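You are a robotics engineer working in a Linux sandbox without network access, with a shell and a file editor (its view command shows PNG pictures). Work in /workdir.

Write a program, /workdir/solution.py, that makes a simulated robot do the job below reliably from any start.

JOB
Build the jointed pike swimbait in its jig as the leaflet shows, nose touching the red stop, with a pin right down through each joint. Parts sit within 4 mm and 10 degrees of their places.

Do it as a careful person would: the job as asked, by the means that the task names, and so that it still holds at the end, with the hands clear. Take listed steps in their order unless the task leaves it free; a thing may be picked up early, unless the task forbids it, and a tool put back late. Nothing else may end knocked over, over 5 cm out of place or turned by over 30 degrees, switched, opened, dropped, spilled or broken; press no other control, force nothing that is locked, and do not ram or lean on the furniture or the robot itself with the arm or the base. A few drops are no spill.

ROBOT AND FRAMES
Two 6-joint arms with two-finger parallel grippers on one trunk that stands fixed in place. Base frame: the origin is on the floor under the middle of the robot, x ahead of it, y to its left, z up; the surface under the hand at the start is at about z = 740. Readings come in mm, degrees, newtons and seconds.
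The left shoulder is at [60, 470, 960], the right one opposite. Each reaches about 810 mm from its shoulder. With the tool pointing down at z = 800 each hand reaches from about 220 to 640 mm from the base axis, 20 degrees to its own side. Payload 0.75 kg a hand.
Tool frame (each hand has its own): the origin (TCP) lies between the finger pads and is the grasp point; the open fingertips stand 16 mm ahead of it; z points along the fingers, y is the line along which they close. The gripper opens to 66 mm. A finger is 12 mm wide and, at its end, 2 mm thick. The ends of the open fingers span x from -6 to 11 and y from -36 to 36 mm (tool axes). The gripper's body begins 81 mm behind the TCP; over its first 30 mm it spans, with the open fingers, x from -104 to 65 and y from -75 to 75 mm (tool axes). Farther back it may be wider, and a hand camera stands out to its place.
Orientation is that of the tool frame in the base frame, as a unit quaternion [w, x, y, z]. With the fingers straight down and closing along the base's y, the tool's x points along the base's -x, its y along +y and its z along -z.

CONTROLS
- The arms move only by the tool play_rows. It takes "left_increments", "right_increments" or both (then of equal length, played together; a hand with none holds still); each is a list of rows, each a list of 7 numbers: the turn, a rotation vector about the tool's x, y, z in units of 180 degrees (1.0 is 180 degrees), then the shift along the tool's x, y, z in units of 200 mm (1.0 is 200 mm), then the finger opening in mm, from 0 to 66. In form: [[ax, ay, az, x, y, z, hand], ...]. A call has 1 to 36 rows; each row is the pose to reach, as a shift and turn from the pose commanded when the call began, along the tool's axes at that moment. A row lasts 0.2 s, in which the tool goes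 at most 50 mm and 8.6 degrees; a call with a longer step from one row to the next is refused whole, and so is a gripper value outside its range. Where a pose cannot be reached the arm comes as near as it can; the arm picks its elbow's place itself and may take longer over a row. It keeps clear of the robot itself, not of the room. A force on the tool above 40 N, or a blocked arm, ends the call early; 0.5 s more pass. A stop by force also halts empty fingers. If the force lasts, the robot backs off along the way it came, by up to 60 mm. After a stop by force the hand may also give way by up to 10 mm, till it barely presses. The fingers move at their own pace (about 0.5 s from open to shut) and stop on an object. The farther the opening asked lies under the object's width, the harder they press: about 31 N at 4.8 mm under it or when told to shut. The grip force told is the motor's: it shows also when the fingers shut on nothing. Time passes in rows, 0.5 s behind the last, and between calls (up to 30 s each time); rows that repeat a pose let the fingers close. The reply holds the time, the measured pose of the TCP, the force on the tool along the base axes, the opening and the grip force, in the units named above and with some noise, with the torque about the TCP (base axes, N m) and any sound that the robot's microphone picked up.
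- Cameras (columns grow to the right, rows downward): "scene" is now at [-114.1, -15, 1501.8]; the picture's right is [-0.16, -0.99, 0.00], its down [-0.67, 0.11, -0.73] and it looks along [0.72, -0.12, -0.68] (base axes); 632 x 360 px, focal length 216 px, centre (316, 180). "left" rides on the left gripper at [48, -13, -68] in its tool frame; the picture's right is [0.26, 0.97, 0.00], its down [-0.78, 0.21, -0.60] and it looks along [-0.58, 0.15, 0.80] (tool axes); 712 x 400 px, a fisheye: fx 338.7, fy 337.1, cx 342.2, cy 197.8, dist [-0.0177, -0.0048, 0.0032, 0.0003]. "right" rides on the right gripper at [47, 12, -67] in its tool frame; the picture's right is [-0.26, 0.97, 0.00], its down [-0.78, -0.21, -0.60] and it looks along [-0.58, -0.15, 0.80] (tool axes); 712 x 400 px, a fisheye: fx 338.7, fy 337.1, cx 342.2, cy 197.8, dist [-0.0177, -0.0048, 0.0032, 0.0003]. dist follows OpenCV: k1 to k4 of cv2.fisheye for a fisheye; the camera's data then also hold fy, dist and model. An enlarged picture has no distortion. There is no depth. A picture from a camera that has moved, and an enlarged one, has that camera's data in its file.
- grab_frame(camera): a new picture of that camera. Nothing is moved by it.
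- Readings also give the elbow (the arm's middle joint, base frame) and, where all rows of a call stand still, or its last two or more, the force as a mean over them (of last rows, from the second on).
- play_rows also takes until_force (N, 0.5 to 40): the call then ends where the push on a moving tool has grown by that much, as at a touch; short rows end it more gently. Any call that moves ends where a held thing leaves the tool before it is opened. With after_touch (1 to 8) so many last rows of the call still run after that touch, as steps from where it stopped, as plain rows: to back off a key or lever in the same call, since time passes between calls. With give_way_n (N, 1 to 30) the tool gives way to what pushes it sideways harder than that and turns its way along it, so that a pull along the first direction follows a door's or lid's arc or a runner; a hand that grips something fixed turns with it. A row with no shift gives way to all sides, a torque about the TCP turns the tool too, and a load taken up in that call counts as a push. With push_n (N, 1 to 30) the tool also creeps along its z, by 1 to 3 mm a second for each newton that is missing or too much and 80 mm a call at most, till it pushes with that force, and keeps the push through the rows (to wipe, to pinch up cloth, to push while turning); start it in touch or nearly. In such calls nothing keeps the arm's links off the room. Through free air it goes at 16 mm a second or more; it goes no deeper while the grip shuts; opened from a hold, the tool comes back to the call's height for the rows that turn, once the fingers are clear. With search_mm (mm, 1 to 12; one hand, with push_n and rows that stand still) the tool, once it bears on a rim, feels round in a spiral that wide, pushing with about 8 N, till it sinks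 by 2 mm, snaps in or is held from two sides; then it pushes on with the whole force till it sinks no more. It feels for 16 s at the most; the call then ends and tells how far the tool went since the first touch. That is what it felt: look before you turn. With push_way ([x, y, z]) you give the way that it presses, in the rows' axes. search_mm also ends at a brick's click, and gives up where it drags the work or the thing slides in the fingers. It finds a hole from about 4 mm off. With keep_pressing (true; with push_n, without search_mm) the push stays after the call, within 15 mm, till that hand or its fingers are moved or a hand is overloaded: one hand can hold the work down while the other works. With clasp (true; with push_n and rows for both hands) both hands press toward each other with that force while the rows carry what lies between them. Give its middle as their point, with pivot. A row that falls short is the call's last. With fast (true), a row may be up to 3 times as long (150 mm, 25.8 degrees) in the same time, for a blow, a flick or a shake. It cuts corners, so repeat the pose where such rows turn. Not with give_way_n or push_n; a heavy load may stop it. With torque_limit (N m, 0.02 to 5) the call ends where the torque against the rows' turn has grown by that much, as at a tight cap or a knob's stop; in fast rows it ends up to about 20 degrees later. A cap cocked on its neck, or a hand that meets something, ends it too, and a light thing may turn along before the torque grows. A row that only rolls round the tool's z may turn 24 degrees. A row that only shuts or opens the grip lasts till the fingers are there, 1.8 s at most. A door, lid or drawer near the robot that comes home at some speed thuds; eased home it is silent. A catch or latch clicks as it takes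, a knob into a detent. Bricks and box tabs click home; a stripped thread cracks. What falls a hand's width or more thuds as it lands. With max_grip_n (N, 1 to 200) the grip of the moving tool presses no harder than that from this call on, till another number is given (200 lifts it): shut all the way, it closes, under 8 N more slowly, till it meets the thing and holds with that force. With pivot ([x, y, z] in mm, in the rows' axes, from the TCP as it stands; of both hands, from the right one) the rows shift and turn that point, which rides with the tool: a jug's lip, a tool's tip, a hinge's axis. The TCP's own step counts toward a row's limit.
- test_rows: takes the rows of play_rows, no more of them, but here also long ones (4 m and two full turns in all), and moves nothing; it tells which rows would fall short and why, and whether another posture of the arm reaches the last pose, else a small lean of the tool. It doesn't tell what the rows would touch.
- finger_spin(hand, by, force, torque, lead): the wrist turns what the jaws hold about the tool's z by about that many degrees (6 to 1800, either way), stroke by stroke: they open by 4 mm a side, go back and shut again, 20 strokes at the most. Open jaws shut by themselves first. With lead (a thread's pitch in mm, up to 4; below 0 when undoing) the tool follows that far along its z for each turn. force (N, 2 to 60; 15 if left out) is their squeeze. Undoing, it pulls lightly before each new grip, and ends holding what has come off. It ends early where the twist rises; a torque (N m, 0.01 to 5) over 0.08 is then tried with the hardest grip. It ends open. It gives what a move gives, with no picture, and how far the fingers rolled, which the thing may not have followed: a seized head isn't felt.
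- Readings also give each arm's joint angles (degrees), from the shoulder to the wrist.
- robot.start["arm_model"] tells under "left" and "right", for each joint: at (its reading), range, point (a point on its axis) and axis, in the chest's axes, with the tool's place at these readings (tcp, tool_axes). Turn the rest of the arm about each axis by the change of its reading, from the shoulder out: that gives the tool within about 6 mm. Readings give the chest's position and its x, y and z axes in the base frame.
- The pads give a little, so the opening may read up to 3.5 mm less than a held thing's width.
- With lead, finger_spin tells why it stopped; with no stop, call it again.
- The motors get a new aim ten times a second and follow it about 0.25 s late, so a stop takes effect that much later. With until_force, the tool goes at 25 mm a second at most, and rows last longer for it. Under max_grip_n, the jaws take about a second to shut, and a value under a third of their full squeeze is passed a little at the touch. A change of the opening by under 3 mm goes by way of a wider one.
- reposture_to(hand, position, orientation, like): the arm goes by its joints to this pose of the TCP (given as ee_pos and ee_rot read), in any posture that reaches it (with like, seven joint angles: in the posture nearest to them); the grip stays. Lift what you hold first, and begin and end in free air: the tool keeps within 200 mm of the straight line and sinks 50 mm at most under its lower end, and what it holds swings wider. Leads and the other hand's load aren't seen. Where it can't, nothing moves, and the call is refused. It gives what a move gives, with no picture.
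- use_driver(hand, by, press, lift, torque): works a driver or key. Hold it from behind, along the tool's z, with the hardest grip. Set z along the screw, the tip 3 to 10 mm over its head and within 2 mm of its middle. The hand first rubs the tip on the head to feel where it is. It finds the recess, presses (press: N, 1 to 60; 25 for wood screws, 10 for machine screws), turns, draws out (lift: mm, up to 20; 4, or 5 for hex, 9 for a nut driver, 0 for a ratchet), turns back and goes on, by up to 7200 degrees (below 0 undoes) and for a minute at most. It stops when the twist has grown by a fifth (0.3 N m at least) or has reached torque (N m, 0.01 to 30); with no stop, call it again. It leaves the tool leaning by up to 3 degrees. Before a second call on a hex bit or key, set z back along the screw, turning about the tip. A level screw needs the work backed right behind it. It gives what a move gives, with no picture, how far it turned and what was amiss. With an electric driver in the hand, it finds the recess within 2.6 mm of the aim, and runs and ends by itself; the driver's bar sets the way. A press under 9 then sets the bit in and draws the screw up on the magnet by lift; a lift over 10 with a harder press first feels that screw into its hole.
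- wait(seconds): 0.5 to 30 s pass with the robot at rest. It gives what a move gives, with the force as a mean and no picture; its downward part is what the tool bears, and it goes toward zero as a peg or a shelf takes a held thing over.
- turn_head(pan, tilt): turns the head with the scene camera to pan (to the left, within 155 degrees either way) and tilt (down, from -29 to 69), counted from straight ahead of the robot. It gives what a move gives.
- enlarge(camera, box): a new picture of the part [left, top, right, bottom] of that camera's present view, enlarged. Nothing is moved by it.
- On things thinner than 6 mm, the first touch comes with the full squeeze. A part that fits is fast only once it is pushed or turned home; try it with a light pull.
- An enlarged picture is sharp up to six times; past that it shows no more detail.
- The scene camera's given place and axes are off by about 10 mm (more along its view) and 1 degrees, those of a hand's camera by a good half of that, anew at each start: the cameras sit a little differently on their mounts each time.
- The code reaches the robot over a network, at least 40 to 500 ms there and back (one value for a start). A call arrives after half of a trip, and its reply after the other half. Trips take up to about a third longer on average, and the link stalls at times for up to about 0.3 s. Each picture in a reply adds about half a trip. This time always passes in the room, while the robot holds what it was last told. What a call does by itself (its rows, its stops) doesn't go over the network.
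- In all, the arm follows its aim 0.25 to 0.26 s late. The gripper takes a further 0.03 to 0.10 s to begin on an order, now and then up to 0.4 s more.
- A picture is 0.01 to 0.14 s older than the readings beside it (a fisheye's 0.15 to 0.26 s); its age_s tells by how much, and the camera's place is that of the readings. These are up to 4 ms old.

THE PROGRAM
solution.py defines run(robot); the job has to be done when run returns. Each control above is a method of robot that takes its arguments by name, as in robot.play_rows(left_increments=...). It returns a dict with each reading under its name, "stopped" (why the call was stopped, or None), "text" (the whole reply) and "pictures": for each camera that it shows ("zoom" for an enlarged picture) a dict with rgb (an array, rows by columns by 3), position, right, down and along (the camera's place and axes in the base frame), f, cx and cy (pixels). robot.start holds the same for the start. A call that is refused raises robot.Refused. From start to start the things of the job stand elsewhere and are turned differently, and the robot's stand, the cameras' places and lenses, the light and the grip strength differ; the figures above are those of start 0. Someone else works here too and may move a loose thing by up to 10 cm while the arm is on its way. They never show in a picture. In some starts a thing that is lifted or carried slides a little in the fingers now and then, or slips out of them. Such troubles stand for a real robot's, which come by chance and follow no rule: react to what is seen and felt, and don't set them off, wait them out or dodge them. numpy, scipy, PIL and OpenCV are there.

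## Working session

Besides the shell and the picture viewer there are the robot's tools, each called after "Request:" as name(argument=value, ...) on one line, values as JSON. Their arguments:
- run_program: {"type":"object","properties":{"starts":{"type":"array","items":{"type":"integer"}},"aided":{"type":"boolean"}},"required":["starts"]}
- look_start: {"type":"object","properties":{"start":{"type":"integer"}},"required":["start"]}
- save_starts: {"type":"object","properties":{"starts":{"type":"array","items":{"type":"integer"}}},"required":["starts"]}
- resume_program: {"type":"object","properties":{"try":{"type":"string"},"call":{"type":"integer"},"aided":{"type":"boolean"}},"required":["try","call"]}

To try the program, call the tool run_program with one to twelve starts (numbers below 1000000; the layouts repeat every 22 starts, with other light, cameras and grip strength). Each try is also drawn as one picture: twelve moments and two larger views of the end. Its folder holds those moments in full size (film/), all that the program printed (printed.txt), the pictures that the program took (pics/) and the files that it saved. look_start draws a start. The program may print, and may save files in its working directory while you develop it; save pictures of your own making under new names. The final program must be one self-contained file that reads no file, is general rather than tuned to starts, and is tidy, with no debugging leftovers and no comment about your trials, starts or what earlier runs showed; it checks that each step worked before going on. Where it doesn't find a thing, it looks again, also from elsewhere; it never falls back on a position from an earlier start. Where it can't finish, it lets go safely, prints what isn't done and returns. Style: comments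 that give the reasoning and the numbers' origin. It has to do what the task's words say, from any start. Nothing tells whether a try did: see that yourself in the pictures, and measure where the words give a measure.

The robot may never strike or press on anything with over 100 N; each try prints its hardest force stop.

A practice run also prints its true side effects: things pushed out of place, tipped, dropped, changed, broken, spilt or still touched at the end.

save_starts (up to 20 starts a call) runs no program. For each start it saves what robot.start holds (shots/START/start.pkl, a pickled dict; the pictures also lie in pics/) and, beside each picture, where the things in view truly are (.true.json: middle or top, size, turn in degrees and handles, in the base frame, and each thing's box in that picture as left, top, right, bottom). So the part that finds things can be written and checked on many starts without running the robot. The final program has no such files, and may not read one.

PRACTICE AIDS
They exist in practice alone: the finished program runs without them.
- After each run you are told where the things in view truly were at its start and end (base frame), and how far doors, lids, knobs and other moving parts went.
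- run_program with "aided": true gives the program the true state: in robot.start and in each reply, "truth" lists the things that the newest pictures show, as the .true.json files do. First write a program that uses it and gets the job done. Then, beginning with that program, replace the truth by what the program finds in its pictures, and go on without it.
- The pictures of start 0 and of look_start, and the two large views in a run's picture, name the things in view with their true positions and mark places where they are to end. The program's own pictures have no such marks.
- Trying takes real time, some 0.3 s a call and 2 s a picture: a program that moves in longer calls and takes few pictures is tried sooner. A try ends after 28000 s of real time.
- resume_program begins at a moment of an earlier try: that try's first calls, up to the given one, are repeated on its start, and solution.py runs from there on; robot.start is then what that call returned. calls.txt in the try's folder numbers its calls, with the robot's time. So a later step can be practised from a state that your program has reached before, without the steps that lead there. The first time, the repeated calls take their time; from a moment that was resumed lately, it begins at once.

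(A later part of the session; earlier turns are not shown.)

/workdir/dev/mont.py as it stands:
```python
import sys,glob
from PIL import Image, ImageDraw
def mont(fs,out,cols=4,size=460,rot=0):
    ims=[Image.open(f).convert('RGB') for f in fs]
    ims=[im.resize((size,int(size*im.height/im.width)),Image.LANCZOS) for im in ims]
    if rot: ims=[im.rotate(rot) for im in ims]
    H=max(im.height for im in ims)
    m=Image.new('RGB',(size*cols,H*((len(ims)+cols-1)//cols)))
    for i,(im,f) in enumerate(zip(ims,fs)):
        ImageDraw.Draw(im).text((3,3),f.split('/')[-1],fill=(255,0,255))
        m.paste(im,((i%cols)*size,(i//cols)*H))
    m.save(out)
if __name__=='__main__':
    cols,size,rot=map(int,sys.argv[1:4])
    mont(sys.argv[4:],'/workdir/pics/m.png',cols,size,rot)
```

```bash
cd /workdir && head -20 runs/004_start0/printed.txt; python3 - <<'EOF'
import pickle
L=pickle.load(open('runs/004_start0/log.pkl','rb'))
for i,(n,tag,kw,e,cmd) in enumerate(L):
    if n=='play_rows' and 15<i<26:
        print(i,len(kw.get('left_increments',[])),[l for l in e['text'].split('\n') if not l.startswith('right') and not l.startswith('chest')], [k for k in e.keys()] if i==20 else '')
EOF
python3 dev/mont.py 3 640 180 $(ls runs/004_start0/pics/*zoom.png | head -8)
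```

```text
move right None cmd [ 330. -330. 1000.] err [-0.1  2.2 -1.3] [0.34 0.46 0.11] F [3.3, 1.6, 1.5] w 66.2 None t 2.0 []
move left None cmd [ 330.  380. 1000.] err [ 1.7 -2.2  0.9] [-0.11  0.34  0.11] F [3.2, -1.5, 1.0] w 66.2 None t 4.2 []
move left None cmd [520. 130. 950.] err [-0.9  3.8 -0.2] [0.38 0.59 0.28] F [-2.7, 4.3, 0.1] w 66.2 None t 8.9 []
move left None cmd [400. 200. 950.] err [ 0.3 -4.  -3.3] [ 0.    0.11 -0.23] F [4.1, -3.1, 0.8] w 66.2 None t 14.4 []
move left None cmd [413.76 207.74 866.23] err [-0.96 -2.34  0.57] [-0.22  0.07  0.05] F [-4.1, 2.2, 0.8] w 66.2 None t 16.4 []
move left None cmd [422.68 300.15 835.  ] err [-0.78 -4.35 -4.6 ] [0.02 0.83 0.2 ] F [4.4, -2.2, -1.6] w 66.2 None t 20.1 []
move left None cmd [451.36 135.41 835.  ] err [0.14 1.99 0.7 ] [-0.29  0.22 -0.11] F [-4.8, 3.8, 0.9] w 66.2 None t 25.8 []
move left None cmd [524.34 291.03 835.  ] err [-38.14 -80.03  -7.9 ] [ -0.84   0.87 -75.64] F [5.6, -3.9, -1.4] w 66.2 None t 29.3 []
move left None cmd [524.34 291.03 865.  ] err [-38.14 -79.13 -38.5 ] [  1.37   1.06 144.83] F [3.6, -1.8, -1.3] w 66.2 None t 30.7 []
move left None cmd [325.76 284.74 854.23] err [ 310.14 -167.94  -37.13] [  5.33  -0.03 144.86] F [-2.5, 1.1, -0.2] w 66.2 None t 32.7 []
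move left None cmd [334.68 377.15 823.  ] err [ 298.92 -260.95  -12.9 ] [  15.8   -23.1  -145.49] F [7.1, -3.9, -3.3] w 66.2 None t 34.0 []
move left None cmd [363.36 212.41 823.  ] err [263.64 -90.91 -13.5 ] [-22.4   -4.33  75.01] F [0.5, -0.7, -0.5] w 66.2 None t 35.5 []
move left None cmd [436.34 368.03 823.  ] err [ 190.86 -246.23  -14.2 ] [ -2.07 -22.83 -72.68] F [7.5, -5.5, -0.9] w 66.2 None t 37.0 []
move left None cmd [436.34 368.03 853.  ] err [ 190.76 -244.63  -45.3 ] [-25.51  13.06 144.79] F [8.7, -5.8, -0.6] w 66.2 None t 38.3 []
move left None cmd [531.76 353.74 865.23] err [  39.14 -180.74  -76.13] [-19.61  11.62 145.47] F [3.9, -3.4, -3.7] w 66.2 None t 39.9 []
move left None cmd [540.68 446.15 834.  ] err [   8.92 -329.25  -45.7 ] [-24.81  11.85 148.3 ] F [1.9, 6.4, 9.0] w 64.9 None t 43.7 []
move left None cmd [569.36 281.41 834.  ] err [ -10.96 -116.81  -65.9 ] [-21.7   -0.5   80.79] F [3.9, -5.3, 6.7] w 65.4 None t 47.2 []
move left None cmd [642.34 437.03 834.  ] err [ -83.94 -268.83  -65.2 ] [ -5.45 -20.66 -65.94] F [4.2, -5.9, 5.9] w 65.4 None t 48.5 []
move left None cmd [642.34 437.03 864.  ] err [ -83.74 -267.53  -94.7 ] [-22.39  17.15 152.46] F [2.0, -3.9, 7.5] w 65.4 None t 49.8 []
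move left None cmd [335.76 -14.26 855.23] err [374.24 291.16 -83.93] [  1.4   11.71 154.47] F [-4.2, 0.5, 3.7] w 66.0 None t 51.8 []
16 13 ['time: 20.1', 'left_ee_pos: [421.9, 295.8, 830.4]', 'left_ee_rot: [-0.006, 0.572, 0.82, -0.004]', 'left_wrist_force: [4.4, -2.2, -1.6]', 'left_mean force: [3.81, -2.15, -1.54]', 'left_torque: [0.04, 0.02, 0.02]', 'left_width: 66.2', 'left_grasp_force: 0.0', 'left_joint angles: [25.5, 22.2, 0.0, 106.0, 0.4, 52.7, -44.6]', 'left_elbow: [211.2, 397.1, 1216.6]', "left joints allow a turn about the tool's z of: [130.0, -220.0]", 'head pan, tilt: [0.1, 47.9]'] 
18 23 ['time: 25.8', 'left_ee_pos: [451.5, 137.4, 835.7]', 'left_ee_rot: [-0.003, -0.573, 0.82, -0.001]', 'left_wrist_force: [-4.8, 3.8, 0.9]', 'left_mean force: [-4.38, 4.03, 0.54]', 'left_torque: [-0.03, -0.05, -0.07]', 'left_width: 66.2', 'left_grasp_force: 0.1', 'left_joint angles: [40.2, 39.7, 0.0, 73.3, 0.4, 67.0, 110.0]', 'left_elbow: [240.9, 318.5, 1155.5]', "left joints allow a turn about the tool's z of: [280.0, -60.0]", 'head pan, tilt: [0.1, 47.9]'] 
20 24 ['time: 29.3', 'left_ee_pos: [486.2, 211.0, 827.1]', 'left_ee_rot: [0.004, 0.952, -0.306, -0.009]', 'left_wrist_force: [5.6, -3.9, -1.4]', 'left_torque: [0.02, 0.05, -0.08]', 'left_width: 66.2', 'left_grasp_force: 0.2', 'left_joint angles: [31.0, 38.2, 0.0, 78.0, 0.7, 64.6, 175.1]', 'left_elbow: [260.2, 350.0, 1156.9]', 'left hand out of reach, approached as far as the arm can: row 12 (row 12: joint 6 at its end (1 is at the shoulder); short by 6.0 mm and 7.0 degrees)', "left joints allow a turn about the tool's z of: [350.0, 0.0]", 'head pan, tilt: [0.1, 47.9]'] ['stopped', 'text', 'time', 'left_ee_pos', 'left_ee_rot', 'left_wrist_force', 'left_torque', 'left_width', 'left_grasp_force', 'left_joint angles', 'left_elbow',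 'left hand out of reach, approached as far as the arm can', 'right_ee_pos', 'right_ee_rot', 'right_wrist_force', 'right_torque', 'right_width', 'right_grasp_force', 'right_joint angles', 'right_elbow', "left joints allow a turn about the tool's z of", 'chest position', 'chest axes', 'head pan, tilt', 'truth', 'pictures']
22 21 ['time: 30.7', 'left_ee_pos: [486.2, 211.9, 826.5]', 'left_ee_rot: [0.007, 0.953, -0.302, -0.009]', 'left_wrist_force: [3.6, -1.8, -1.3]', 'left_torque: [-0.02, -0.04, -0.07]', 'left_width: 66.2', 'left_grasp_force: 0.2', 'left_joint angles: [30.8, 38.2, 0.0, 78.1, 1.1, 64.6, 175.1]', 'left_elbow: [256.1, 349.1, 1160.8]', 'left hand out of reach, approached as far as the arm can: row 1 (row 1: joint 6 at its end (1 is at the shoulder); short by 2.0 mm and 6.0 degrees)', "left joints allow a turn about the tool's z of: [350.0, 0.0]", 'head pan, tilt: [0.1, 47.9]'] 
23 8 ['time: 32.7', 'left_ee_pos: [635.9, 116.8, 817.1]', 'left_ee_rot: [0.065, 0.938, -0.294, 0.172]', 'left_wrist_force: [-2.5, 1.1, -0.2]', 'left_torque: [-0.01, 0.03, 0.02]', 'left_width: 66.2', 'left_grasp_force: 0.0', 'left_joint angles: [30.8, 71.9, 0.0, 16.7, 2.8, 70.2, 175.5]', 'left_elbow: [319.9, 314.7, 996.1]', 'left hand out of reach, approached as far as the arm can: row 6 (row 6: joint 2, 6 at its end (1 is at the shoulder); short by 21.0 mm and 2.0 degrees)', "left joints allow a turn about the tool's z of: [350.0, 0.0]", 'head pan, tilt: [0.1, 47.9]'] 
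25 13 ['time: 34.0', 'left_ee_pos: [633.6, 116.2, 810.1]', 'left_ee_rot: [0.064, 0.931, -0.317, 0.17]', 'left_wrist_force: [7.1, -3.9, -3.3]', 'left_torque: [-0.01, -0.01, 0.02]', 'left_width: 66.2', 'left_grasp_force: 0.0', 'left_joint angles: [30.7, 71.2, 0.0, 19.4, 3.3, 68.6, 172.5]', 'left_elbow: [320.7, 316.2, 1002.0]', 'left hand out of reach, approached as far as the arm can: row 1 (row 1: joint 2 at its end (1 is at the shoulder); short by 5.0 mm and 3.0 degrees)', "left joints allow a turn about the tool's z of: [340.0, 0.0]", 'head pan, tilt: [0.1, 47.9]'] 
```

View /workdir/pics/m.png

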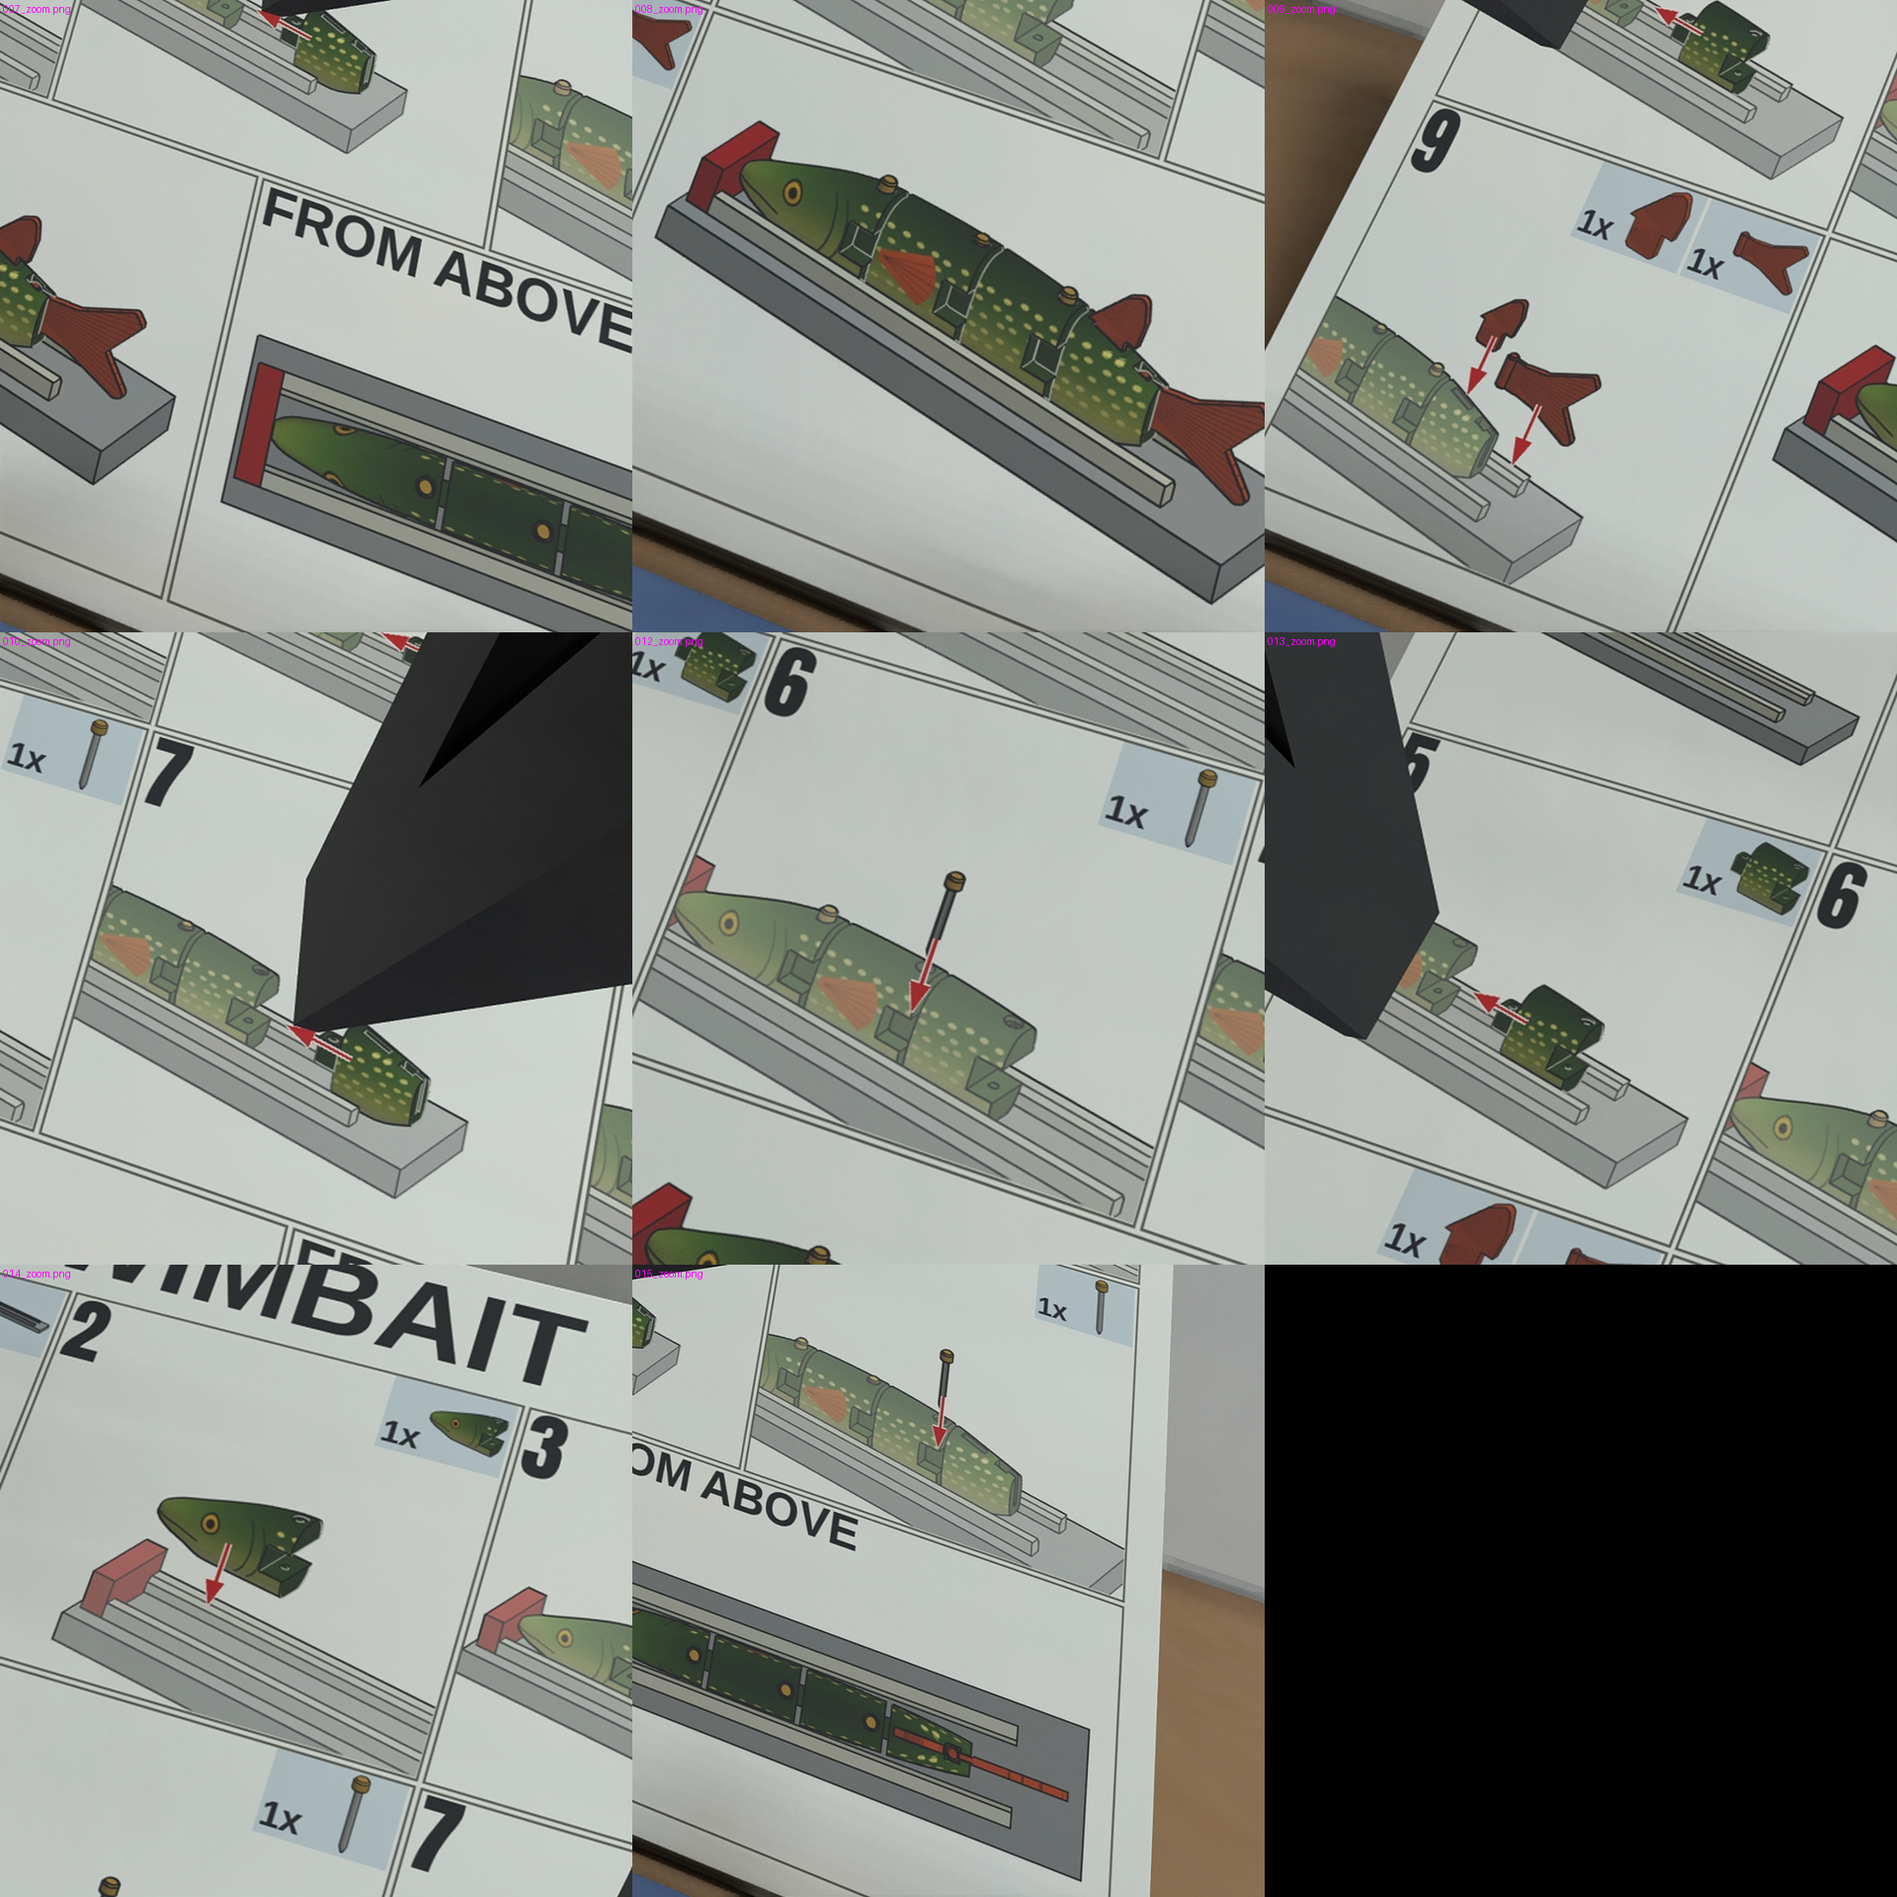

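```bash
cd /workdir && python3 dev/mont.py 3 600 0 $(ls runs/004_start0/pics/*zoom.png | tail -n +9 | head -3); cat runs/004_start0/calls.txt | head -30; ls runs/004_start0/pics | head -40
```

```text
1 2.0 s play_rows
2 4.2 s play_rows
3 5.6 s turn_head
4 8.9 s play_rows
5 9.2 s grab_frame
6 9.5 s enlarge
7 9.9 s enlarge
8 10.3 s enlarge
9 10.7 s enlarge
10 11.0 s enlarge
11 11.4 s enlarge
12 11.8 s enlarge
13 12.2 s enlarge
14 14.4 s play_rows
15 16.4 s play_rows
16 16.6 s enlarge
17 20.1 s play_rows
18 20.3 s enlarge
19 25.8 s play_rows
20 26.1 s enlarge
21 29.3 s play_rows
22 29.6 s enlarge
23 30.7 s play_rows
24 32.7 s play_rows
25 32.9 s enlarge
26 34.0 s play_rows
27 34.2 s enlarge
28 35.5 s play_rows
29 35.7 s enlarge
30 37.0 s play_rows
000_left.json
000_left.png
000_right.json
000_right.png
000_scene.json
000_scene.png
006_left.json
006_left.png
007_zoom.json
007_zoom.png
008_zoom.json
008_zoom.png
009_zoom.json
009_zoom.png
010_zoom.json
010_zoom.png
012_zoom.json
012_zoom.png
013_zoom.json
013_zoom.png
014_zoom.json
014_zoom.png
015_zoom.json
015_zoom.png
019_zoom.json
019_zoom.png
021_zoom.json
021_zoom.png
024_zoom.json
024_zoom.png
026_zoom.json
026_zoom.png
030_zoom.json
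030_zoom.png
032_zoom.json
032_zoom.png
034_zoom.json
034_zoom.png
036_zoom.json
036_zoom.png
```

View /workdir/pics/m.png

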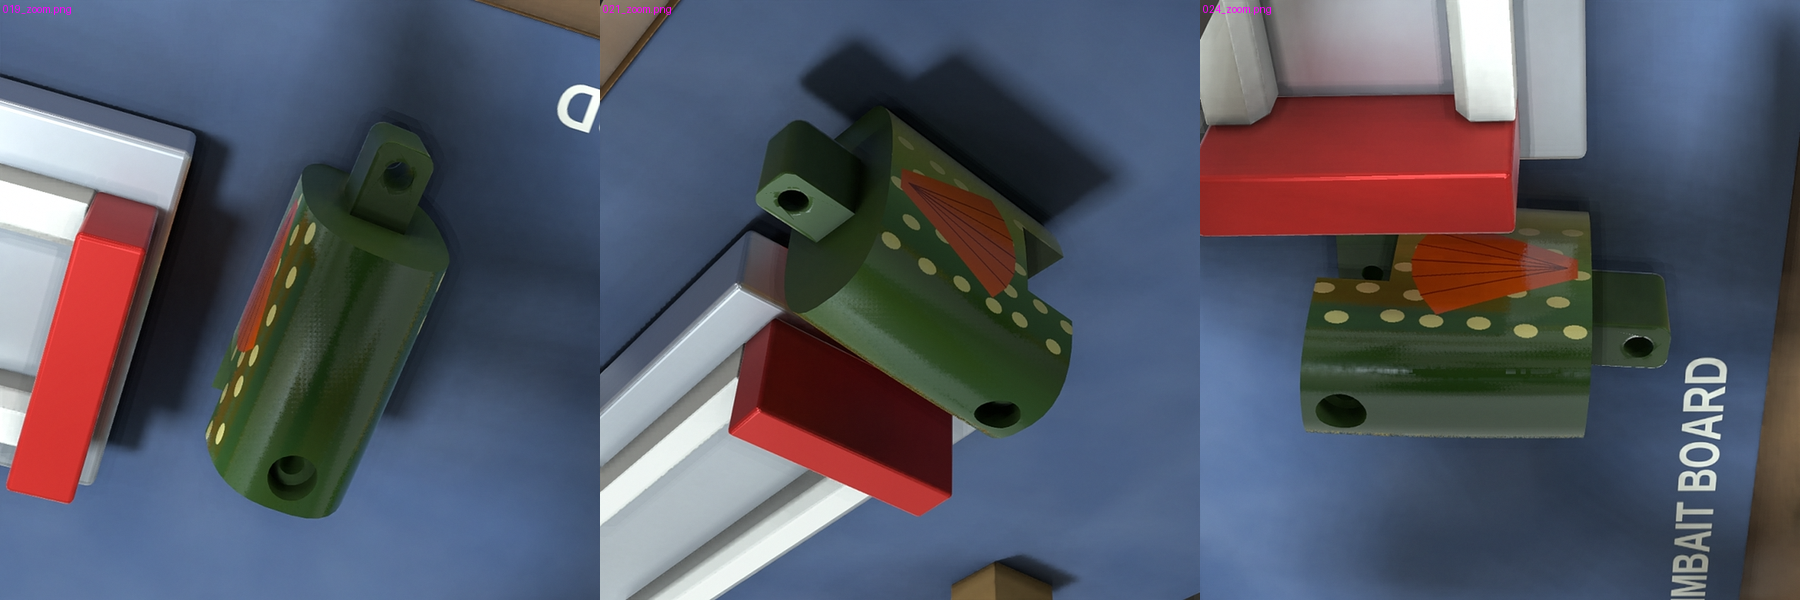

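```bash
cd /workdir
cat > dev/base.py <<'EOF'
import pickle, time
import numpy as np
import cv2
from scipy.spatial.transform import Rotation as Rot

def quat_R(q):
    return Rot.from_quat([q[1], q[2], q[3], q[0]]).as_matrix()
def rotvec(R):
    return Rot.from_matrix(R).as_rotvec()
def expm(v):
    return Rot.from_rotvec(v).as_matrix()
def Rz(d):
    c, s = np.cos(np.radians(d)), np.sin(np.radians(d)); return np.array([[c, -s, 0], [s, c, 0], [0, 0, 1]])
def Ry(d):
    c, s = np.cos(np.radians(d)), np.sin(np.radians(d)); return np.array([[c, 0, s], [0, 1, 0], [-s, 0, c]])
def Rx(d):
    c, s = np.cos(np.radians(d)), np.sin(np.radians(d)); return np.array([[1, 0, 0], [0, c, -s], [0, s, c]])
DOWN = np.diag([-1.0, 1.0, -1.0])
np.set_printoptions(precision=2, suppress=True, linewidth=200)
L1, L2, L3, KINK = 305.94, 300.0, 199.7, 11.31
FLANGE = Ry(-90) @ DOWN
LO = np.array([-175, -104, 2, -175, -105, -175.]); HI = np.array([175, 70, 178, 175, 126, 175.])
SIDE = {'left': -1, 'right': 1}
def shoulder(h): return np.array([60.0, -470.0 * SIDE[h], 960.0])
def fk(h, q):
    s = SIDE[h]
    A = Rz(s * q[0]); e1 = 90 - KINK - q[1]
    B = A @ Ry(-(90 - q[1] - q[2]))
    R = B @ Rx(s * q[3]) @ Ry(q[4]) @ Rx(s * q[5]) @ FLANGE
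    return R, shoulder(h) + L1 * (A @ Ry(-e1))[:, 0] + L2 * B[:, 0] + L3 * R[:, 2]
def ik(h, R, p):
    s = SIDE[h]
    w = p - L3 * R[:, 2] - shoulder(h)
    d = np.linalg.norm(w)
    if d > L1 + L2 - 0.01 or d < 60: return None
    az = np.degrees(np.arctan2(w[1], w[0]))
    e1 = np.degrees(np.arcsin(w[2] / d) + np.arccos((L1**2 + d*d - L2**2) / (2*L1*d)))
    bend = 180 - np.degrees(np.arccos((L1**2 + L2**2 - d*d) / (2*L1*L2)))
    M = (Rz(az) @ Ry(bend - e1)).T @ R @ FLANGE.T
    q5 = np.degrees(np.arccos(np.clip(M[0, 0], -1, 1)))
    q4 = np.degrees(np.arctan2(M[1, 0], -M[2, 0])); q6 = np.degrees(np.arctan2(M[0, 1], M[0, 2]))
    return np.array([s * az, 90 - KINK - e1, bend + KINK, s * q4, q5, s * q6])
def ok(q, m=3):
    return q is not None and np.all(q > LO + m) and np.all(q < HI - m) and q[2] > KINK + 15 and q[4] > 10

class Bot:
    def __init__(self, robot):
        self.r = robot
        self.last = robot.start
        self.log = []
        self.cmd = {h: self.pose(h) for h in ('left', 'right')}
        self.grip = {h: min(66.0, robot.start[h + '_width']) for h in ('left', 'right')}
        self.npic = 0
    def pose(self, h):
        return quat_R(self.last[h + '_ee_rot']), np.array(self.last[h + '_ee_pos'], float)
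    def call(self, name, tag=None, **kw):
        r = getattr(self.r, name)(**kw)
        if 'left_ee_pos' in r:
            self.last = r
        e = {k: v for k, v in r.items()}
        self.log.append((name, tag, kw, e, dict(self.cmd), {k: v for k, v in self.last.items() if k not in ('pictures', 'text', 'arm_model')}))
        return r
    def play(self, h, poses, tag=None, quiet=False, **kw):
        while poses:
            R0, p0 = self.cmd[h]
            rows = []
            for R, p in poses[:36]:
                v = rotvec(R0.T @ R)
                if np.linalg.norm(v) > 2.8: break
                rows.append([float(x) for x in np.r_[v / np.pi, R0.T @ (p - p0) / 200, self.grip[h]]])
            self.cmd[h] = poses[len(rows) - 1]
            poses = poses[len(rows):]
            r = self.call('play_rows', tag=tag, **{h + '_increments': rows}, **kw)
            if r['stopped'] or 'out of reach' in r['text']:
                print(r['text']); self.cmd[h] = self.pose(h); break
        Rm, pm = self.pose(h)
        if not quiet: print('move', h, tag, 'cmd', self.cmd[h][1], 'err', pm - self.cmd[h][1], np.degrees(rotvec(Rm @ self.cmd[h][0].T)), 'F', r[h+'_wrist_force'], 'w', r[h+'_width'], r['stopped'], 't', r['time'])
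        return r
    def line(self, h, R, p, grip=None, step=25.0, turn=6.0, hold=0, **kw):
        if grip is not None: self.grip[h] = grip
        R0, p0 = self.cmd[h]; p = np.asarray(p, float)
        v = rotvec(R0.T @ R); d = p - p0
        n = int(max(1, np.ceil(np.linalg.norm(d) / step), np.ceil(np.degrees(np.linalg.norm(v)) / turn)))
        poses = [(R0 @ expm(v * k / n), p0 + d * k / n) for k in range(1, n + 1)]
        for P in poses: assert ok(ik(h, *P), 1), ('line', P, ik(h, *P))
        return self.play(h, poses + [poses[-1]] * hold, **kw)
    def move(self, h, R, p, grip=None, hold=0, arch=0, **kw):
        if grip is not None: self.grip[h] = grip
        p = np.asarray(p, float)
        q0 = ik(h, *self.cmd[h]); q1 = ik(h, R, p)
        assert ok(q1), ('move', p, q1)
        fine = []
        for t in np.linspace(0, 1, 201):
            Rk, pk = fk(h, q0 + (q1 - q0) * t)
            z = self.cmd[h][1][2] * (1 - t) + p[2] * t + arch * min(1, 5 * t, 5 - 5 * t)
            pk[2] = max(pk[2], z)
            fine.append((Rk, pk))
        poses = []; last = fine[0]
        for P in fine[1:]:
            if np.linalg.norm(P[1] - last[1]) > 35 or np.linalg.norm(rotvec(last[0].T @ P[0])) > np.radians(7):
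                poses.append(P); last = P
        poses.append((R, p))
        return self.play(h, poses + [poses[-1]] * hold, **kw)
    def save(self):
        pickle.dump(self.log, open('log.pkl', 'wb'))

def cam_R(c):
    return np.array([c['right'], c['down'], c['along']], float).T
def project(c, P):
    q = (np.atleast_2d(P) - np.asarray(c['position'], float)) @ cam_R(c)
    if c.get('model') == 'fisheye':
        r = np.hypot(q[:, 0], q[:, 1]) + 1e-9
        t = np.arctan2(r, q[:, 2]); k = c['dist']
        td = t * (1 + k[0]*t**2 + k[1]*t**4 + k[2]*t**6 + k[3]*t**8)
        return np.c_[c['f'] * td * q[:, 0] / r + c['cx'], c['fy'] * td * q[:, 1] / r + c['cy']]
    return np.c_[c['f'] * q[:, 0] / q[:, 2] + c['cx'], c['f'] * q[:, 1] / q[:, 2] + c['cy']]
def hand_cam(b, h):
    c0 = b.r.start['pictures'][h]
    R0 = quat_R(b.r.start[h + '_ee_rot']); p0 = np.array(b.r.start[h + '_ee_pos'])
    R, p = b.pose(h)
    c = {k: v for k, v in c0.items() if k != 'rgb'}
    M = R @ R0.T
    c['position'] = p + M @ (np.array(c0['position']) - p0)
    for k in ('right', 'down', 'along'): c[k] = M @ np.array(c0[k])
    return c
def zoom_at(b, h, P, size, tag=None):
    c = hand_cam(b, h)
    u, v = project(c, P)[0]
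    s = min(199, max(20, c['f'] * size / 2 / np.linalg.norm(np.asarray(P) - c['position'])))
    u = np.clip(u, s, 712 - s); v = np.clip(v, s, 400 - s)
    return b.call('enlarge', tag=tag, camera=h, box=[int(u - s), int(v - s), int(u - s) + int(2 * s), int(v - s) + int(2 * s)])
EOF
python3 - <<'EOF'
import sys; sys.path.insert(0,'dev')
from base import *
for s in range(20):
    st=pickle.load(open(f'shots/{s}/start.pkl','rb'))
    out=[]
    for h in SIDE:
        m=st['arm_model'][h]; q=np.delete(m['at'],2)
        R,p=fk(h,q)
        Rm,pm=quat_R(st[h+'_ee_rot']),np.array(st[h+'_ee_pos'])
        c=st['pictures'][h]
        out.append((p-pm,np.degrees(rotvec(R.T@Rm)),ik(h,Rm,pm)-q if s not in (7,16) else (q,ik(h,Rm,pm),Rm[:,2]), Rm.T@(c['position']-pm), c['f'],c['cx'],c['cy']))
    print(s,*out[0]);print('  ',*out[1], st['pictures']['scene']['f'])
EOF
```

```text
0 [ 0.28 -0.27 -0.01] [-0.02 -0.03 -0.07] [ 0.03 -0.08  0.11 -0.04 -0.03  0.09] [ 48.33 -13.06 -68.18] 338.7 342.2 197.8
   [ 0.1   0.2  -0.02] [ 0.06 -0.    0.03] [ 0.01 -0.01  0.02 -0.04  0.04  0.04] [ 47.3   11.17 -67.45] 338.7 342.2 197.8 216.1
1 [ 0.23 -0.51 -0.28] [ 0.01 -0.06 -0.01] [ 0.   -0.15  0.18 -0.04 -0.07  0.01] [ 47.4  -11.56 -67.76] 338.7 342.2 197.8
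   [0.24 0.11 0.  ] [-0.01  0.03  0.07] [-0.   -0.04  0.05  0.02  0.01  0.07] [ 48.27  13.17 -67.9 ] 338.7 342.2 197.8 236.1
2 [ 0.36 -0.35  0.04] [-0.03 -0.02 -0.08] [ 0.01 -0.1   0.15 -0.04 -0.04  0.09] [ 46.17 -12.2  -68.17] 338.7 342.2 197.8
   [ 0.18  0.23 -0.03] [-0.05  0.01  0.03] [-0.03 -0.07  0.1   0.04 -0.05 -0.  ] [ 47.37  13.74 -67.56] 338.7 342.2 197.8 270.1
3 [ 0.21 -0.69  0.03] [-0.01 -0.01 -0.11] [-0.03 -0.13  0.2  -0.01 -0.06  0.08] [ 46.93 -13.46 -68.1 ] 338.7 342.2 197.8
   [0.19 0.27 0.1 ] [-0.06  0.03  0.03] [-0.04 -0.07  0.12  0.06 -0.06 -0.01] [ 46.72  12.56 -68.01] 338.7 342.2 197.8 253.5
4 [ 0.11 -0.3   0.  ] [ 0.03 -0.07  0.03] [ 0.   -0.11  0.15 -0.04 -0.11 -0.03] [ 46.97 -13.88 -68.18] 338.7 342.2 197.8
   [0.23 0.42 0.01] [ 0.04 -0.09  0.03] [ 0.03 -0.11  0.17 -0.09 -0.08  0.07] [ 46.27  12.25 -68.28] 338.7 342.2 197.8 222.3
5 [ 0.21 -0.28 -0.23] [-0.02 -0.09 -0.05] [ 0.04 -0.1   0.12 -0.08 -0.05  0.09] [ 46.87 -11.36 -67.76] 338.7 342.2 197.8
   [ 0.35  0.34 -0.03] [ 0.04 -0.01  0.06] [ 0.03 -0.08  0.1  -0.04  0.01  0.09] [ 47.79  13.4  -67.95] 338.7 342.2 197.8 222.8
6 [ 0.27 -0.45 -0.23] [-0.02 -0.06  0.01] [ 0.02 -0.14  0.18 -0.06 -0.07  0.01] [ 48.74 -12.56 -67.95] 338.7 342.2 197.8
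   [0.46 0.38 0.03] [-0.02 -0.03  0.05] [-0.   -0.14  0.21 -0.   -0.11  0.04] [ 48.38  11.87 -68.09] 338.7 342.2 197.8 230.0
7 [ 0.14 -0.34 -0.11] [ 0.04 -0.05 -0.02] (array([53.69, 25.71, 59.92,  0.05, 95.74, 53.45]), array([53.69, 25.57, 60.13,  0.03, 95.61, 53.46]), array([-0.01,  0.02, -1.  ])) [ 47.71 -11.46 -68.05] 338.7 342.2 197.8
   [ 0.32 -0.45 -0.18] [-0.01  0.03  0.02] (array([-47.57,   1.94,  84.38,  -0.13,  95.19, -47.49]), array([-47.55,   1.85,  84.45,  -0.15,  95.23, -47.45]), array([-0.02,  0.02, -1.  ])) [ 48.59  13.14 -67.82] 338.7 342.2 197.8 241.2
8 [-0.02 -0.39 -0.06] [-0.03 -0.01 -0.03] [-0.02 -0.06  0.09 -0.03 -0.02  0.02] [ 46.67 -13.15 -68.  ] 338.7 342.2 197.8
   [0.31 0.3  0.22] [ 0.03  0.02 -0.02] [-0.   -0.06  0.12 -0.01 -0.03 -0.03] [ 46.48  12.86 -68.23] 338.7 342.2 197.8 286.2
9 [ 0.23 -0.36 -0.5 ] [-0.08 -0.03 -0.04] [ 0.03 -0.06 -0.   -0.07  0.11  0.05] [ 47.67 -13.82 -67.83] 338.7 342.2 197.8
   [0.23 0.11 0.01] [-0.   -0.02  0.01] [ 0.01 -0.06  0.08 -0.01 -0.04  0.02] [ 46.79  11.16 -68.11] 338.7 342.2 197.8 273.3
10 [ 0.36 -0.31 -0.07] [-0.02 -0.09 -0.02] [ 0.05 -0.12  0.16 -0.08 -0.09  0.09] [ 48.57 -12.1  -68.02] 338.7 342.2 197.8
   [ 0.12  0.38 -0.  ] [-0.06 -0.04 -0.03] [-0.04 -0.11  0.15  0.02 -0.11 -0.06] [ 48.62  12.27 -67.98] 338.7 342.2 197.8 291.2
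11 [ 0.27 -0.35 -0.18] [ 0.02 -0.02  0.01] [ 0.   -0.11  0.11 -0.01 -0.03 -0.01] [ 47.83 -13.9  -67.77] 338.7 342.2 197.8
   [ 0.13  0.43 -0.16] [ 0.02 -0.11 -0.03] [ 0.04 -0.12  0.14 -0.11 -0.06 -0.01] [ 46.91  11.65 -67.95] 338.7 342.2 197.8 231.6
12 [ 0.05 -0.45  0.08] [-0.07  0.02  0.02] [-0.02 -0.04  0.07 -0.03  0.03 -0.04] [ 47.6  -14.02 -68.04] 338.7 342.2 197.8
   [0.13 0.22 0.11] [ 0.03 -0.1   0.05] [ 0.05 -0.07  0.12 -0.1  -0.07  0.08] [ 46.31  11.55 -68.16] 338.7 342.2 197.8 218.4
13 [ 0.33 -0.22 -0.01] [-0.06 -0.07 -0.04] [ 0.07 -0.06  0.09 -0.09 -0.01  0.1 ] [ 46.92 -13.33 -67.81] 338.7 342.2 197.8
   [ 0.08  0.45 -0.05] [-0.04 -0.03  0.06] [-0.04 -0.11  0.13  0.   -0.07  0.03] [ 46.71  12.23 -68.03] 338.7 342.2 197.8 257.0
14 [ 0.21 -0.11 -0.06] [-0.07 -0.07 -0.08] [ 0.06 -0.04  0.05 -0.1  -0.    0.14] [ 47.93 -11.43 -67.98] 338.7 342.2 197.8
   [ 0.08  0.35 -0.14] [ 0.05  0.01 -0.01] [-0.01 -0.03  0.02 -0.03  0.06 -0.02] [ 48.77  13.06 -68.07] 338.7 342.2 197.8 292.8
15 [ 0.32 -0.14  0.1 ] [ 0.01 -0.07 -0.08] [ 0.05 -0.1   0.16 -0.05 -0.11  0.12] [ 46.79 -11.4  -68.03] 338.7 342.2 197.8
   [ 0.07  0.38 -0.25] [-0.01 -0.08  0.07] [ 0.01 -0.11  0.12 -0.06 -0.06  0.07] [ 48.02  13.67 -67.88] 338.7 342.2 197.8 299.3
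16 [ 0.25 -0.47 -0.06] [-0.02 -0.06 -0.08] (array([41.67, 12.53, 86.86,  0.07, 81.86, 41.35]), array([41.67, 12.41, 87.02,  0.01, 81.79, 41.44]), array([-0.02,  0.01, -1.  ])) [ 47.73 -13.94 -67.84] 338.7 342.2 197.8
   [ 0.17 -0.49  0.09] [-0.   -0.01  0.07] (array([-41.58,   1.72,  88.27,  -0.16,  91.57, -41.42]), array([-41.55,   1.63,  88.4 ,  -0.15,  91.52, -41.32]), array([-0.02,  0.02, -1.  ])) [ 47.05  11.51 -68.01] 338.7 342.2 197.8 243.4
17 [ 0.21 -0.36 -0.27] [ 0.05 -0.11 -0.05] [ 0.03 -0.17  0.19 -0.07 -0.13  0.07] [ 47.02 -13.36 -67.88] 338.7 342.2 197.8
   [ 0.13  0.43 -0.09] [ 0.02 -0.03  0.03] [ 0.   -0.09  0.11 -0.03 -0.02  0.03] [ 46.73  12.36 -68.17] 338.7 342.2 197.8 237.7
18 [ 0.26 -0.37 -0.  ] [-0.05 -0.1  -0.08] [ 0.04 -0.12  0.17 -0.1  -0.08  0.12] [ 48.73 -12.23 -68.28] 338.7 342.2 197.8
   [0.23 0.36 0.06] [ 0.05 -0.04  0.01] [ 0.02 -0.07  0.11 -0.06 -0.02  0.03] [ 48.51  11.86 -68.25] 338.7 342.2 197.8 216.2
19 [ 0.09 -0.46  0.05] [-0.07  0.01  0.03] [-0.01 -0.05  0.08 -0.04  0.02 -0.04] [ 44.23 -12.43 -64.29] 338.7 342.2 197.8
   [0.25 0.28 0.03] [ 0.08 -0.02  0.04] [ 0.04 -0.04  0.06 -0.06  0.03  0.07] [ 46.53  12.62 -68.2 ] 338.7 342.2 197.8 269.0
```

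```bash
cd /workdir && sed -i 's/305.94, 300.0, 199.7/305.9, 299.6, 199.7/' dev/base.py && cat >> dev/base.py <<'EOF'

HANDPTS = np.array([[x, y, 16] for x in (-6, 11) for y in (-36, 36)] + [[x, y, z] for x in (-104, 65) for y in (-75, 75) for z in (-81, -150)] + [[65, y, -55] for y in (-25, 25)], float)
def view_pose(b, h, P, az, el, dist, zmin=815, xmax=690):
    """camera sits at azimuth az / elevation el from P"""
    P = np.asarray(P, float); s = SIDE[h]
    d = -np.array([np.cos(np.radians(az)) * np.cos(np.radians(el)), np.sin(np.radians(az)) * np.cos(np.radians(el)), np.sin(np.radians(el))])
    best = None
    for dd in (0, 20, 40, 70, 100):
      for t in ([-0.58, -0.15 * s, 0.80], [-0.7, -0.15 * s, 0.7], [-0.8, -0.15 * s, 0.58]):
        t = np.array(t) / np.linalg.norm(t)
        R0 = Rot.align_vectors([d], [t])[0].as_matrix()
        for roll in range(0, 360, 10):
            R = expm(d * np.radians(roll)) @ R0
            p = P - d * (dist + dd) - R @ np.array([47.5, 12.5 * s, -68])
            q = ik(h, R, p)
            W = HANDPTS @ R.T + p
            if not ok(q, 8) or abs(q[3]) > 100 or W[:, 2].min() < zmin or W[:, 0].max() > xmax: continue
            c = dd * 3 + np.degrees(np.arccos(-R[2, 2])) * 0.5 + abs(q[5] - ik(h, *b.cmd[h])[5]) * 0.05
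            if best is None or c < best[0]: best = (c, R, p)
    return best
def view(b, h, P, az, el, dist, size, tag, full=False):
    v = view_pose(b, h, P, az, el, dist)
    if v is None:
        print('no view', tag, az, el); return
    b.move(h, v[1], v[2], hold=2, arch=40, quiet=True)
    if full: b.call('grab_frame', tag=tag, camera=h)
    if size: zoom_at(b, h, P, size, tag=tag)
EOF
cat > dev/e3.py <<'EOF'
def run(robot):
    b = Bot(robot)
    b.move('right', DOWN, [300, -420, 1000])
    for name, P in (('chest', [467, 223, 773]), ('head', [379, 300, 761]), ('tail', [585, 369, 772]), ('belly', [389, 1, 762])):
        for az, el in ((180, 88), (180, 35), (135, 45), (90, 35), (45, 50), (0, 45), (-45, 50), (-90, 35), (-135, 45)):
            view(b, 'left', P, az, el, 130, 110, name)
    for az, el in ((180, 85), (180, 50), (130, 45), (90, 45), (-140, 50)):
        view(b, 'left', [485, 150, 771], az, el, 150, 130, 'stop', True)
        view(b, 'left', [485, 20, 771], az, el, 200, 0, 'jig', True)
    for az, el in ((180, 70), (180, 40), (135, 45), (170, 25)):
        view(b, 'left', [600, 72, 774], az, el, 130, 100, 'tailfin')
    b.move('left', DOWN, [300, 420, 1000])
    for az, el in ((180, 70), (180, 40), (-135, 45), (-100, 40)):
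        view(b, 'right', [600, -22, 774], az, el, 130, 70, 'dorsal')
        view(b, 'right', [559, -174, 774], az, el, 130, 130, 'pins')
        view(b, 'right', [485, -60, 771], az, el, 150, 130, 'jigend', True)
    b.save()
EOF
cat dev/base.py dev/e3.py > solution.py
```

```text
(no output)
```

Request:
run_program(starts=[0], aided=true)

```text
start 0: the program ran to its end; ended at 219 s after 128 calls; force stops 0; side effects: none; picture: runs/005_start0/film.png
truly, at the start (base frame, mm): pike head middle [379.0, 300.0, 761.0], turned -109.0 degrees; pike chest segment middle [467.0, 223.0, 773.0], turned -5.0 degrees; pike belly segment middle [389.0, 1.0, 762.0], turned -178.0 degrees; pike tail segment middle [585.0, 369.0, 772.0], turned 75.0 degrees; hinge pin middle [559.0, -139.0, 772.0], turned -90.0 degrees; hinge pin middle [559.0, -209.0, 772.0], turned -90.0 degrees; tail fin middle [600.0, 72.0, 774.0], turned -90.0 degrees; dorsal fin middle [600.0, -22.0, 779.0], turned -90.0 degrees; swimbait jig middle [485.0, 47.0, 771.0], turned -90.0 degrees; swimbait board middle [530.0, 50.0, 756.0], turned -90.0 degrees; black lead middle [521.0, -415.0, 742.0]
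truly, at the end (base frame, mm): pike head middle [379.0, 300.0, 761.0], turned -109.0 degrees; pike chest segment middle [467.0, 223.0, 773.0], turned -5.0 degrees; pike belly segment middle [389.0, 1.0, 762.0], turned -178.0 degrees; pike tail segment middle [554.0, 325.0, 772.0], turned 73.0 degrees; hinge pin middle [559.0, -139.0, 772.0], turned -90.0 degrees; hinge pin middle [559.0, -174.0, 772.0], turned -90.0 degrees; hinge pin middle [559.0, -209.0, 772.0], turned -90.0 degrees; tail fin middle [600.0, 72.0, 774.0], turned -90.0 degrees; swimbait jig middle [485.0, 47.0, 771.0], turned -90.0 degrees; swimbait board middle [530.0, 50.0, 756.0], turned -90.0 degrees; black lead middle [521.0, -415.0, 742.0]; black plug middle [646.0, -395.0, 747.0], turned -90.0 degrees; yellow lead middle [520.0, 515.0, 742.0]; swimbait leaflet middle [762.0, 103.0, 873.0], turned -90.0 degrees; yellow lead middle [520.0, -500.0, 742.0]; black lead middle [521.0, 600.0, 742.0]
move right None cmd [ 300. -420. 1000.] err [-0.7  3.2 -1.3] [0.69 0.34 0.  ] F [2.9, 1.3, 0.8] w 66.2 None t 2.7
no view tail 45 50
no view tail 0 45
no view tail -45 50
no view belly -45 50
no view belly -90 35
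no view tailfin 170 25
move left None cmd [ 300.  420. 1000.] err [ 2.7 -2.2 -0.6] [-1.15  0.23 -0.8 ] F [2.2, -1.3, 0.6] w 66.2 None t 182.4
```

```bash
cd /workdir && cat > dev/load.py <<'EOF'
import pickle,sys
import numpy as np, cv2
def pics(run):
    L=pickle.load(open(f'/workdir/runs/{run}/log.pkl','rb'))
    out=[]
    for i,(n,tag,kw,e,cmd,last) in enumerate(L):
        for c,p in (e.get('pictures') or {}).items():
            p=dict(p); p['tag']=tag; p['kind']=c; p['cam']=kw.get('camera'); p['last']=last; p['i']=i; p['truth']=e.get('truth'); p['cmd']=cmd
            out.append(p)
    return out
def mont(ims,cols=4,size=460,out='/workdir/pics/m.png',labels=None):
    ims=[cv2.resize(np.ascontiguousarray(im),(size,int(size*im.shape[0]/im.shape[1])),interpolation=cv2.INTER_AREA if size<im.shape[1] else cv2.INTER_CUBIC) for im in ims]
    H=max(im.shape[0] for im in ims)
    m=np.zeros((H*((len(ims)+cols-1)//cols),size*cols,3),np.uint8)
    for i,im in enumerate(ims):
        cv2.putText(im,str(labels[i] if labels else i),(3,14),0,0.5,(255,0,255),1)
        m[(i//cols)*H:(i//cols)*H+im.shape[0],(i%cols)*size:(i%cols+1)*size]=im
    cv2.imwrite(out,m[:,:,::-1])
EOF
python3 - <<'EOF'
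import sys; sys.path.insert(0,'dev')
from load import *
P=pics('005_start0')
for i,p in enumerate(P): p['n']=i
print([(p['n'],p['tag'],p['kind']) for p in P])
def g(im): return (255*(im/255.)**0.75).astype(np.uint8)
S=[p for p in P if p['tag'] in('head',)]
mont([g(p['rgb']) for p in S],3,600,'pics/m.png',[p['n'] for p in S])
S=[p for p in P if p['tag'] in('tail',)]
mont([g(p['rgb']) for p in S],3,600,'pics/m2.png',[p['n'] for p in S])
EOF
```

```text
[(0, 'chest', 'zoom'), (1, 'chest', 'zoom'), (2, 'chest', 'zoom'), (3, 'chest', 'zoom'), (4, 'chest', 'zoom'), (5, 'chest', 'zoom'), (6, 'chest', 'zoom'), (7, 'chest', 'zoom'), (8, 'chest', 'zoom'), (9, 'head', 'zoom'), (10, 'head', 'zoom'), (11, 'head', 'zoom'), (12, 'head', 'zoom'), (13, 'head', 'zoom'), (14, 'head', 'zoom'), (15, 'head', 'zoom'), (16, 'head', 'zoom'), (17, 'head', 'zoom'), (18, 'tail', 'zoom'), (19, 'tail', 'zoom'), (20, 'tail', 'zoom'), (21, 'tail', 'zoom'), (22, 'tail', 'zoom'), (23, 'tail', 'zoom'), (24, 'belly', 'zoom'), (25, 'belly', 'zoom'), (26, 'belly', 'zoom'), (27, 'belly', 'zoom'), (28, 'belly', 'zoom'), (29, 'belly', 'zoom'), (30, 'belly', 'zoom'), (31, 'stop', 'left'), (32, 'stop', 'zoom'), (33, 'jig', 'left'), (34, 'stop', 'left'), (35, 'stop', 'zoom'), (36, 'jig', 'left'), (37, 'stop', 'left'), (38, 'stop', 'zoom'), (39, 'jig', 'left'), (40, 'stop', 'left'), (41, 'stop', 'zoom'), (42, 'jig', 'left'), (43, 'stop', 'left'), (44, 'stop', 'zoom'), (45, 'jig', 'left'), (46, 'tailfin', 'zoom'), (47, 'tailfin', 'zoom'), (48, 'tailfin', 'zoom'), (49, 'dorsal', 'zoom'), (50, 'pins', 'zoom'), (51, 'jigend', 'right'), (52, 'jigend', 'zoom'), (53, 'dorsal', 'zoom'), (54, 'pins', 'zoom'), (55, 'jigend', 'right'), (56, 'jigend', 'zoom'), (57, 'dorsal', 'zoom'), (58, 'pins', 'zoom'), (59, 'jigend', 'right'),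 (60, 'jigend', 'zoom'), (61, 'dorsal', 'zoom'), (62, 'pins', 'zoom'), (63, 'jigend', 'right'), (64, 'jigend', 'zoom')]
```

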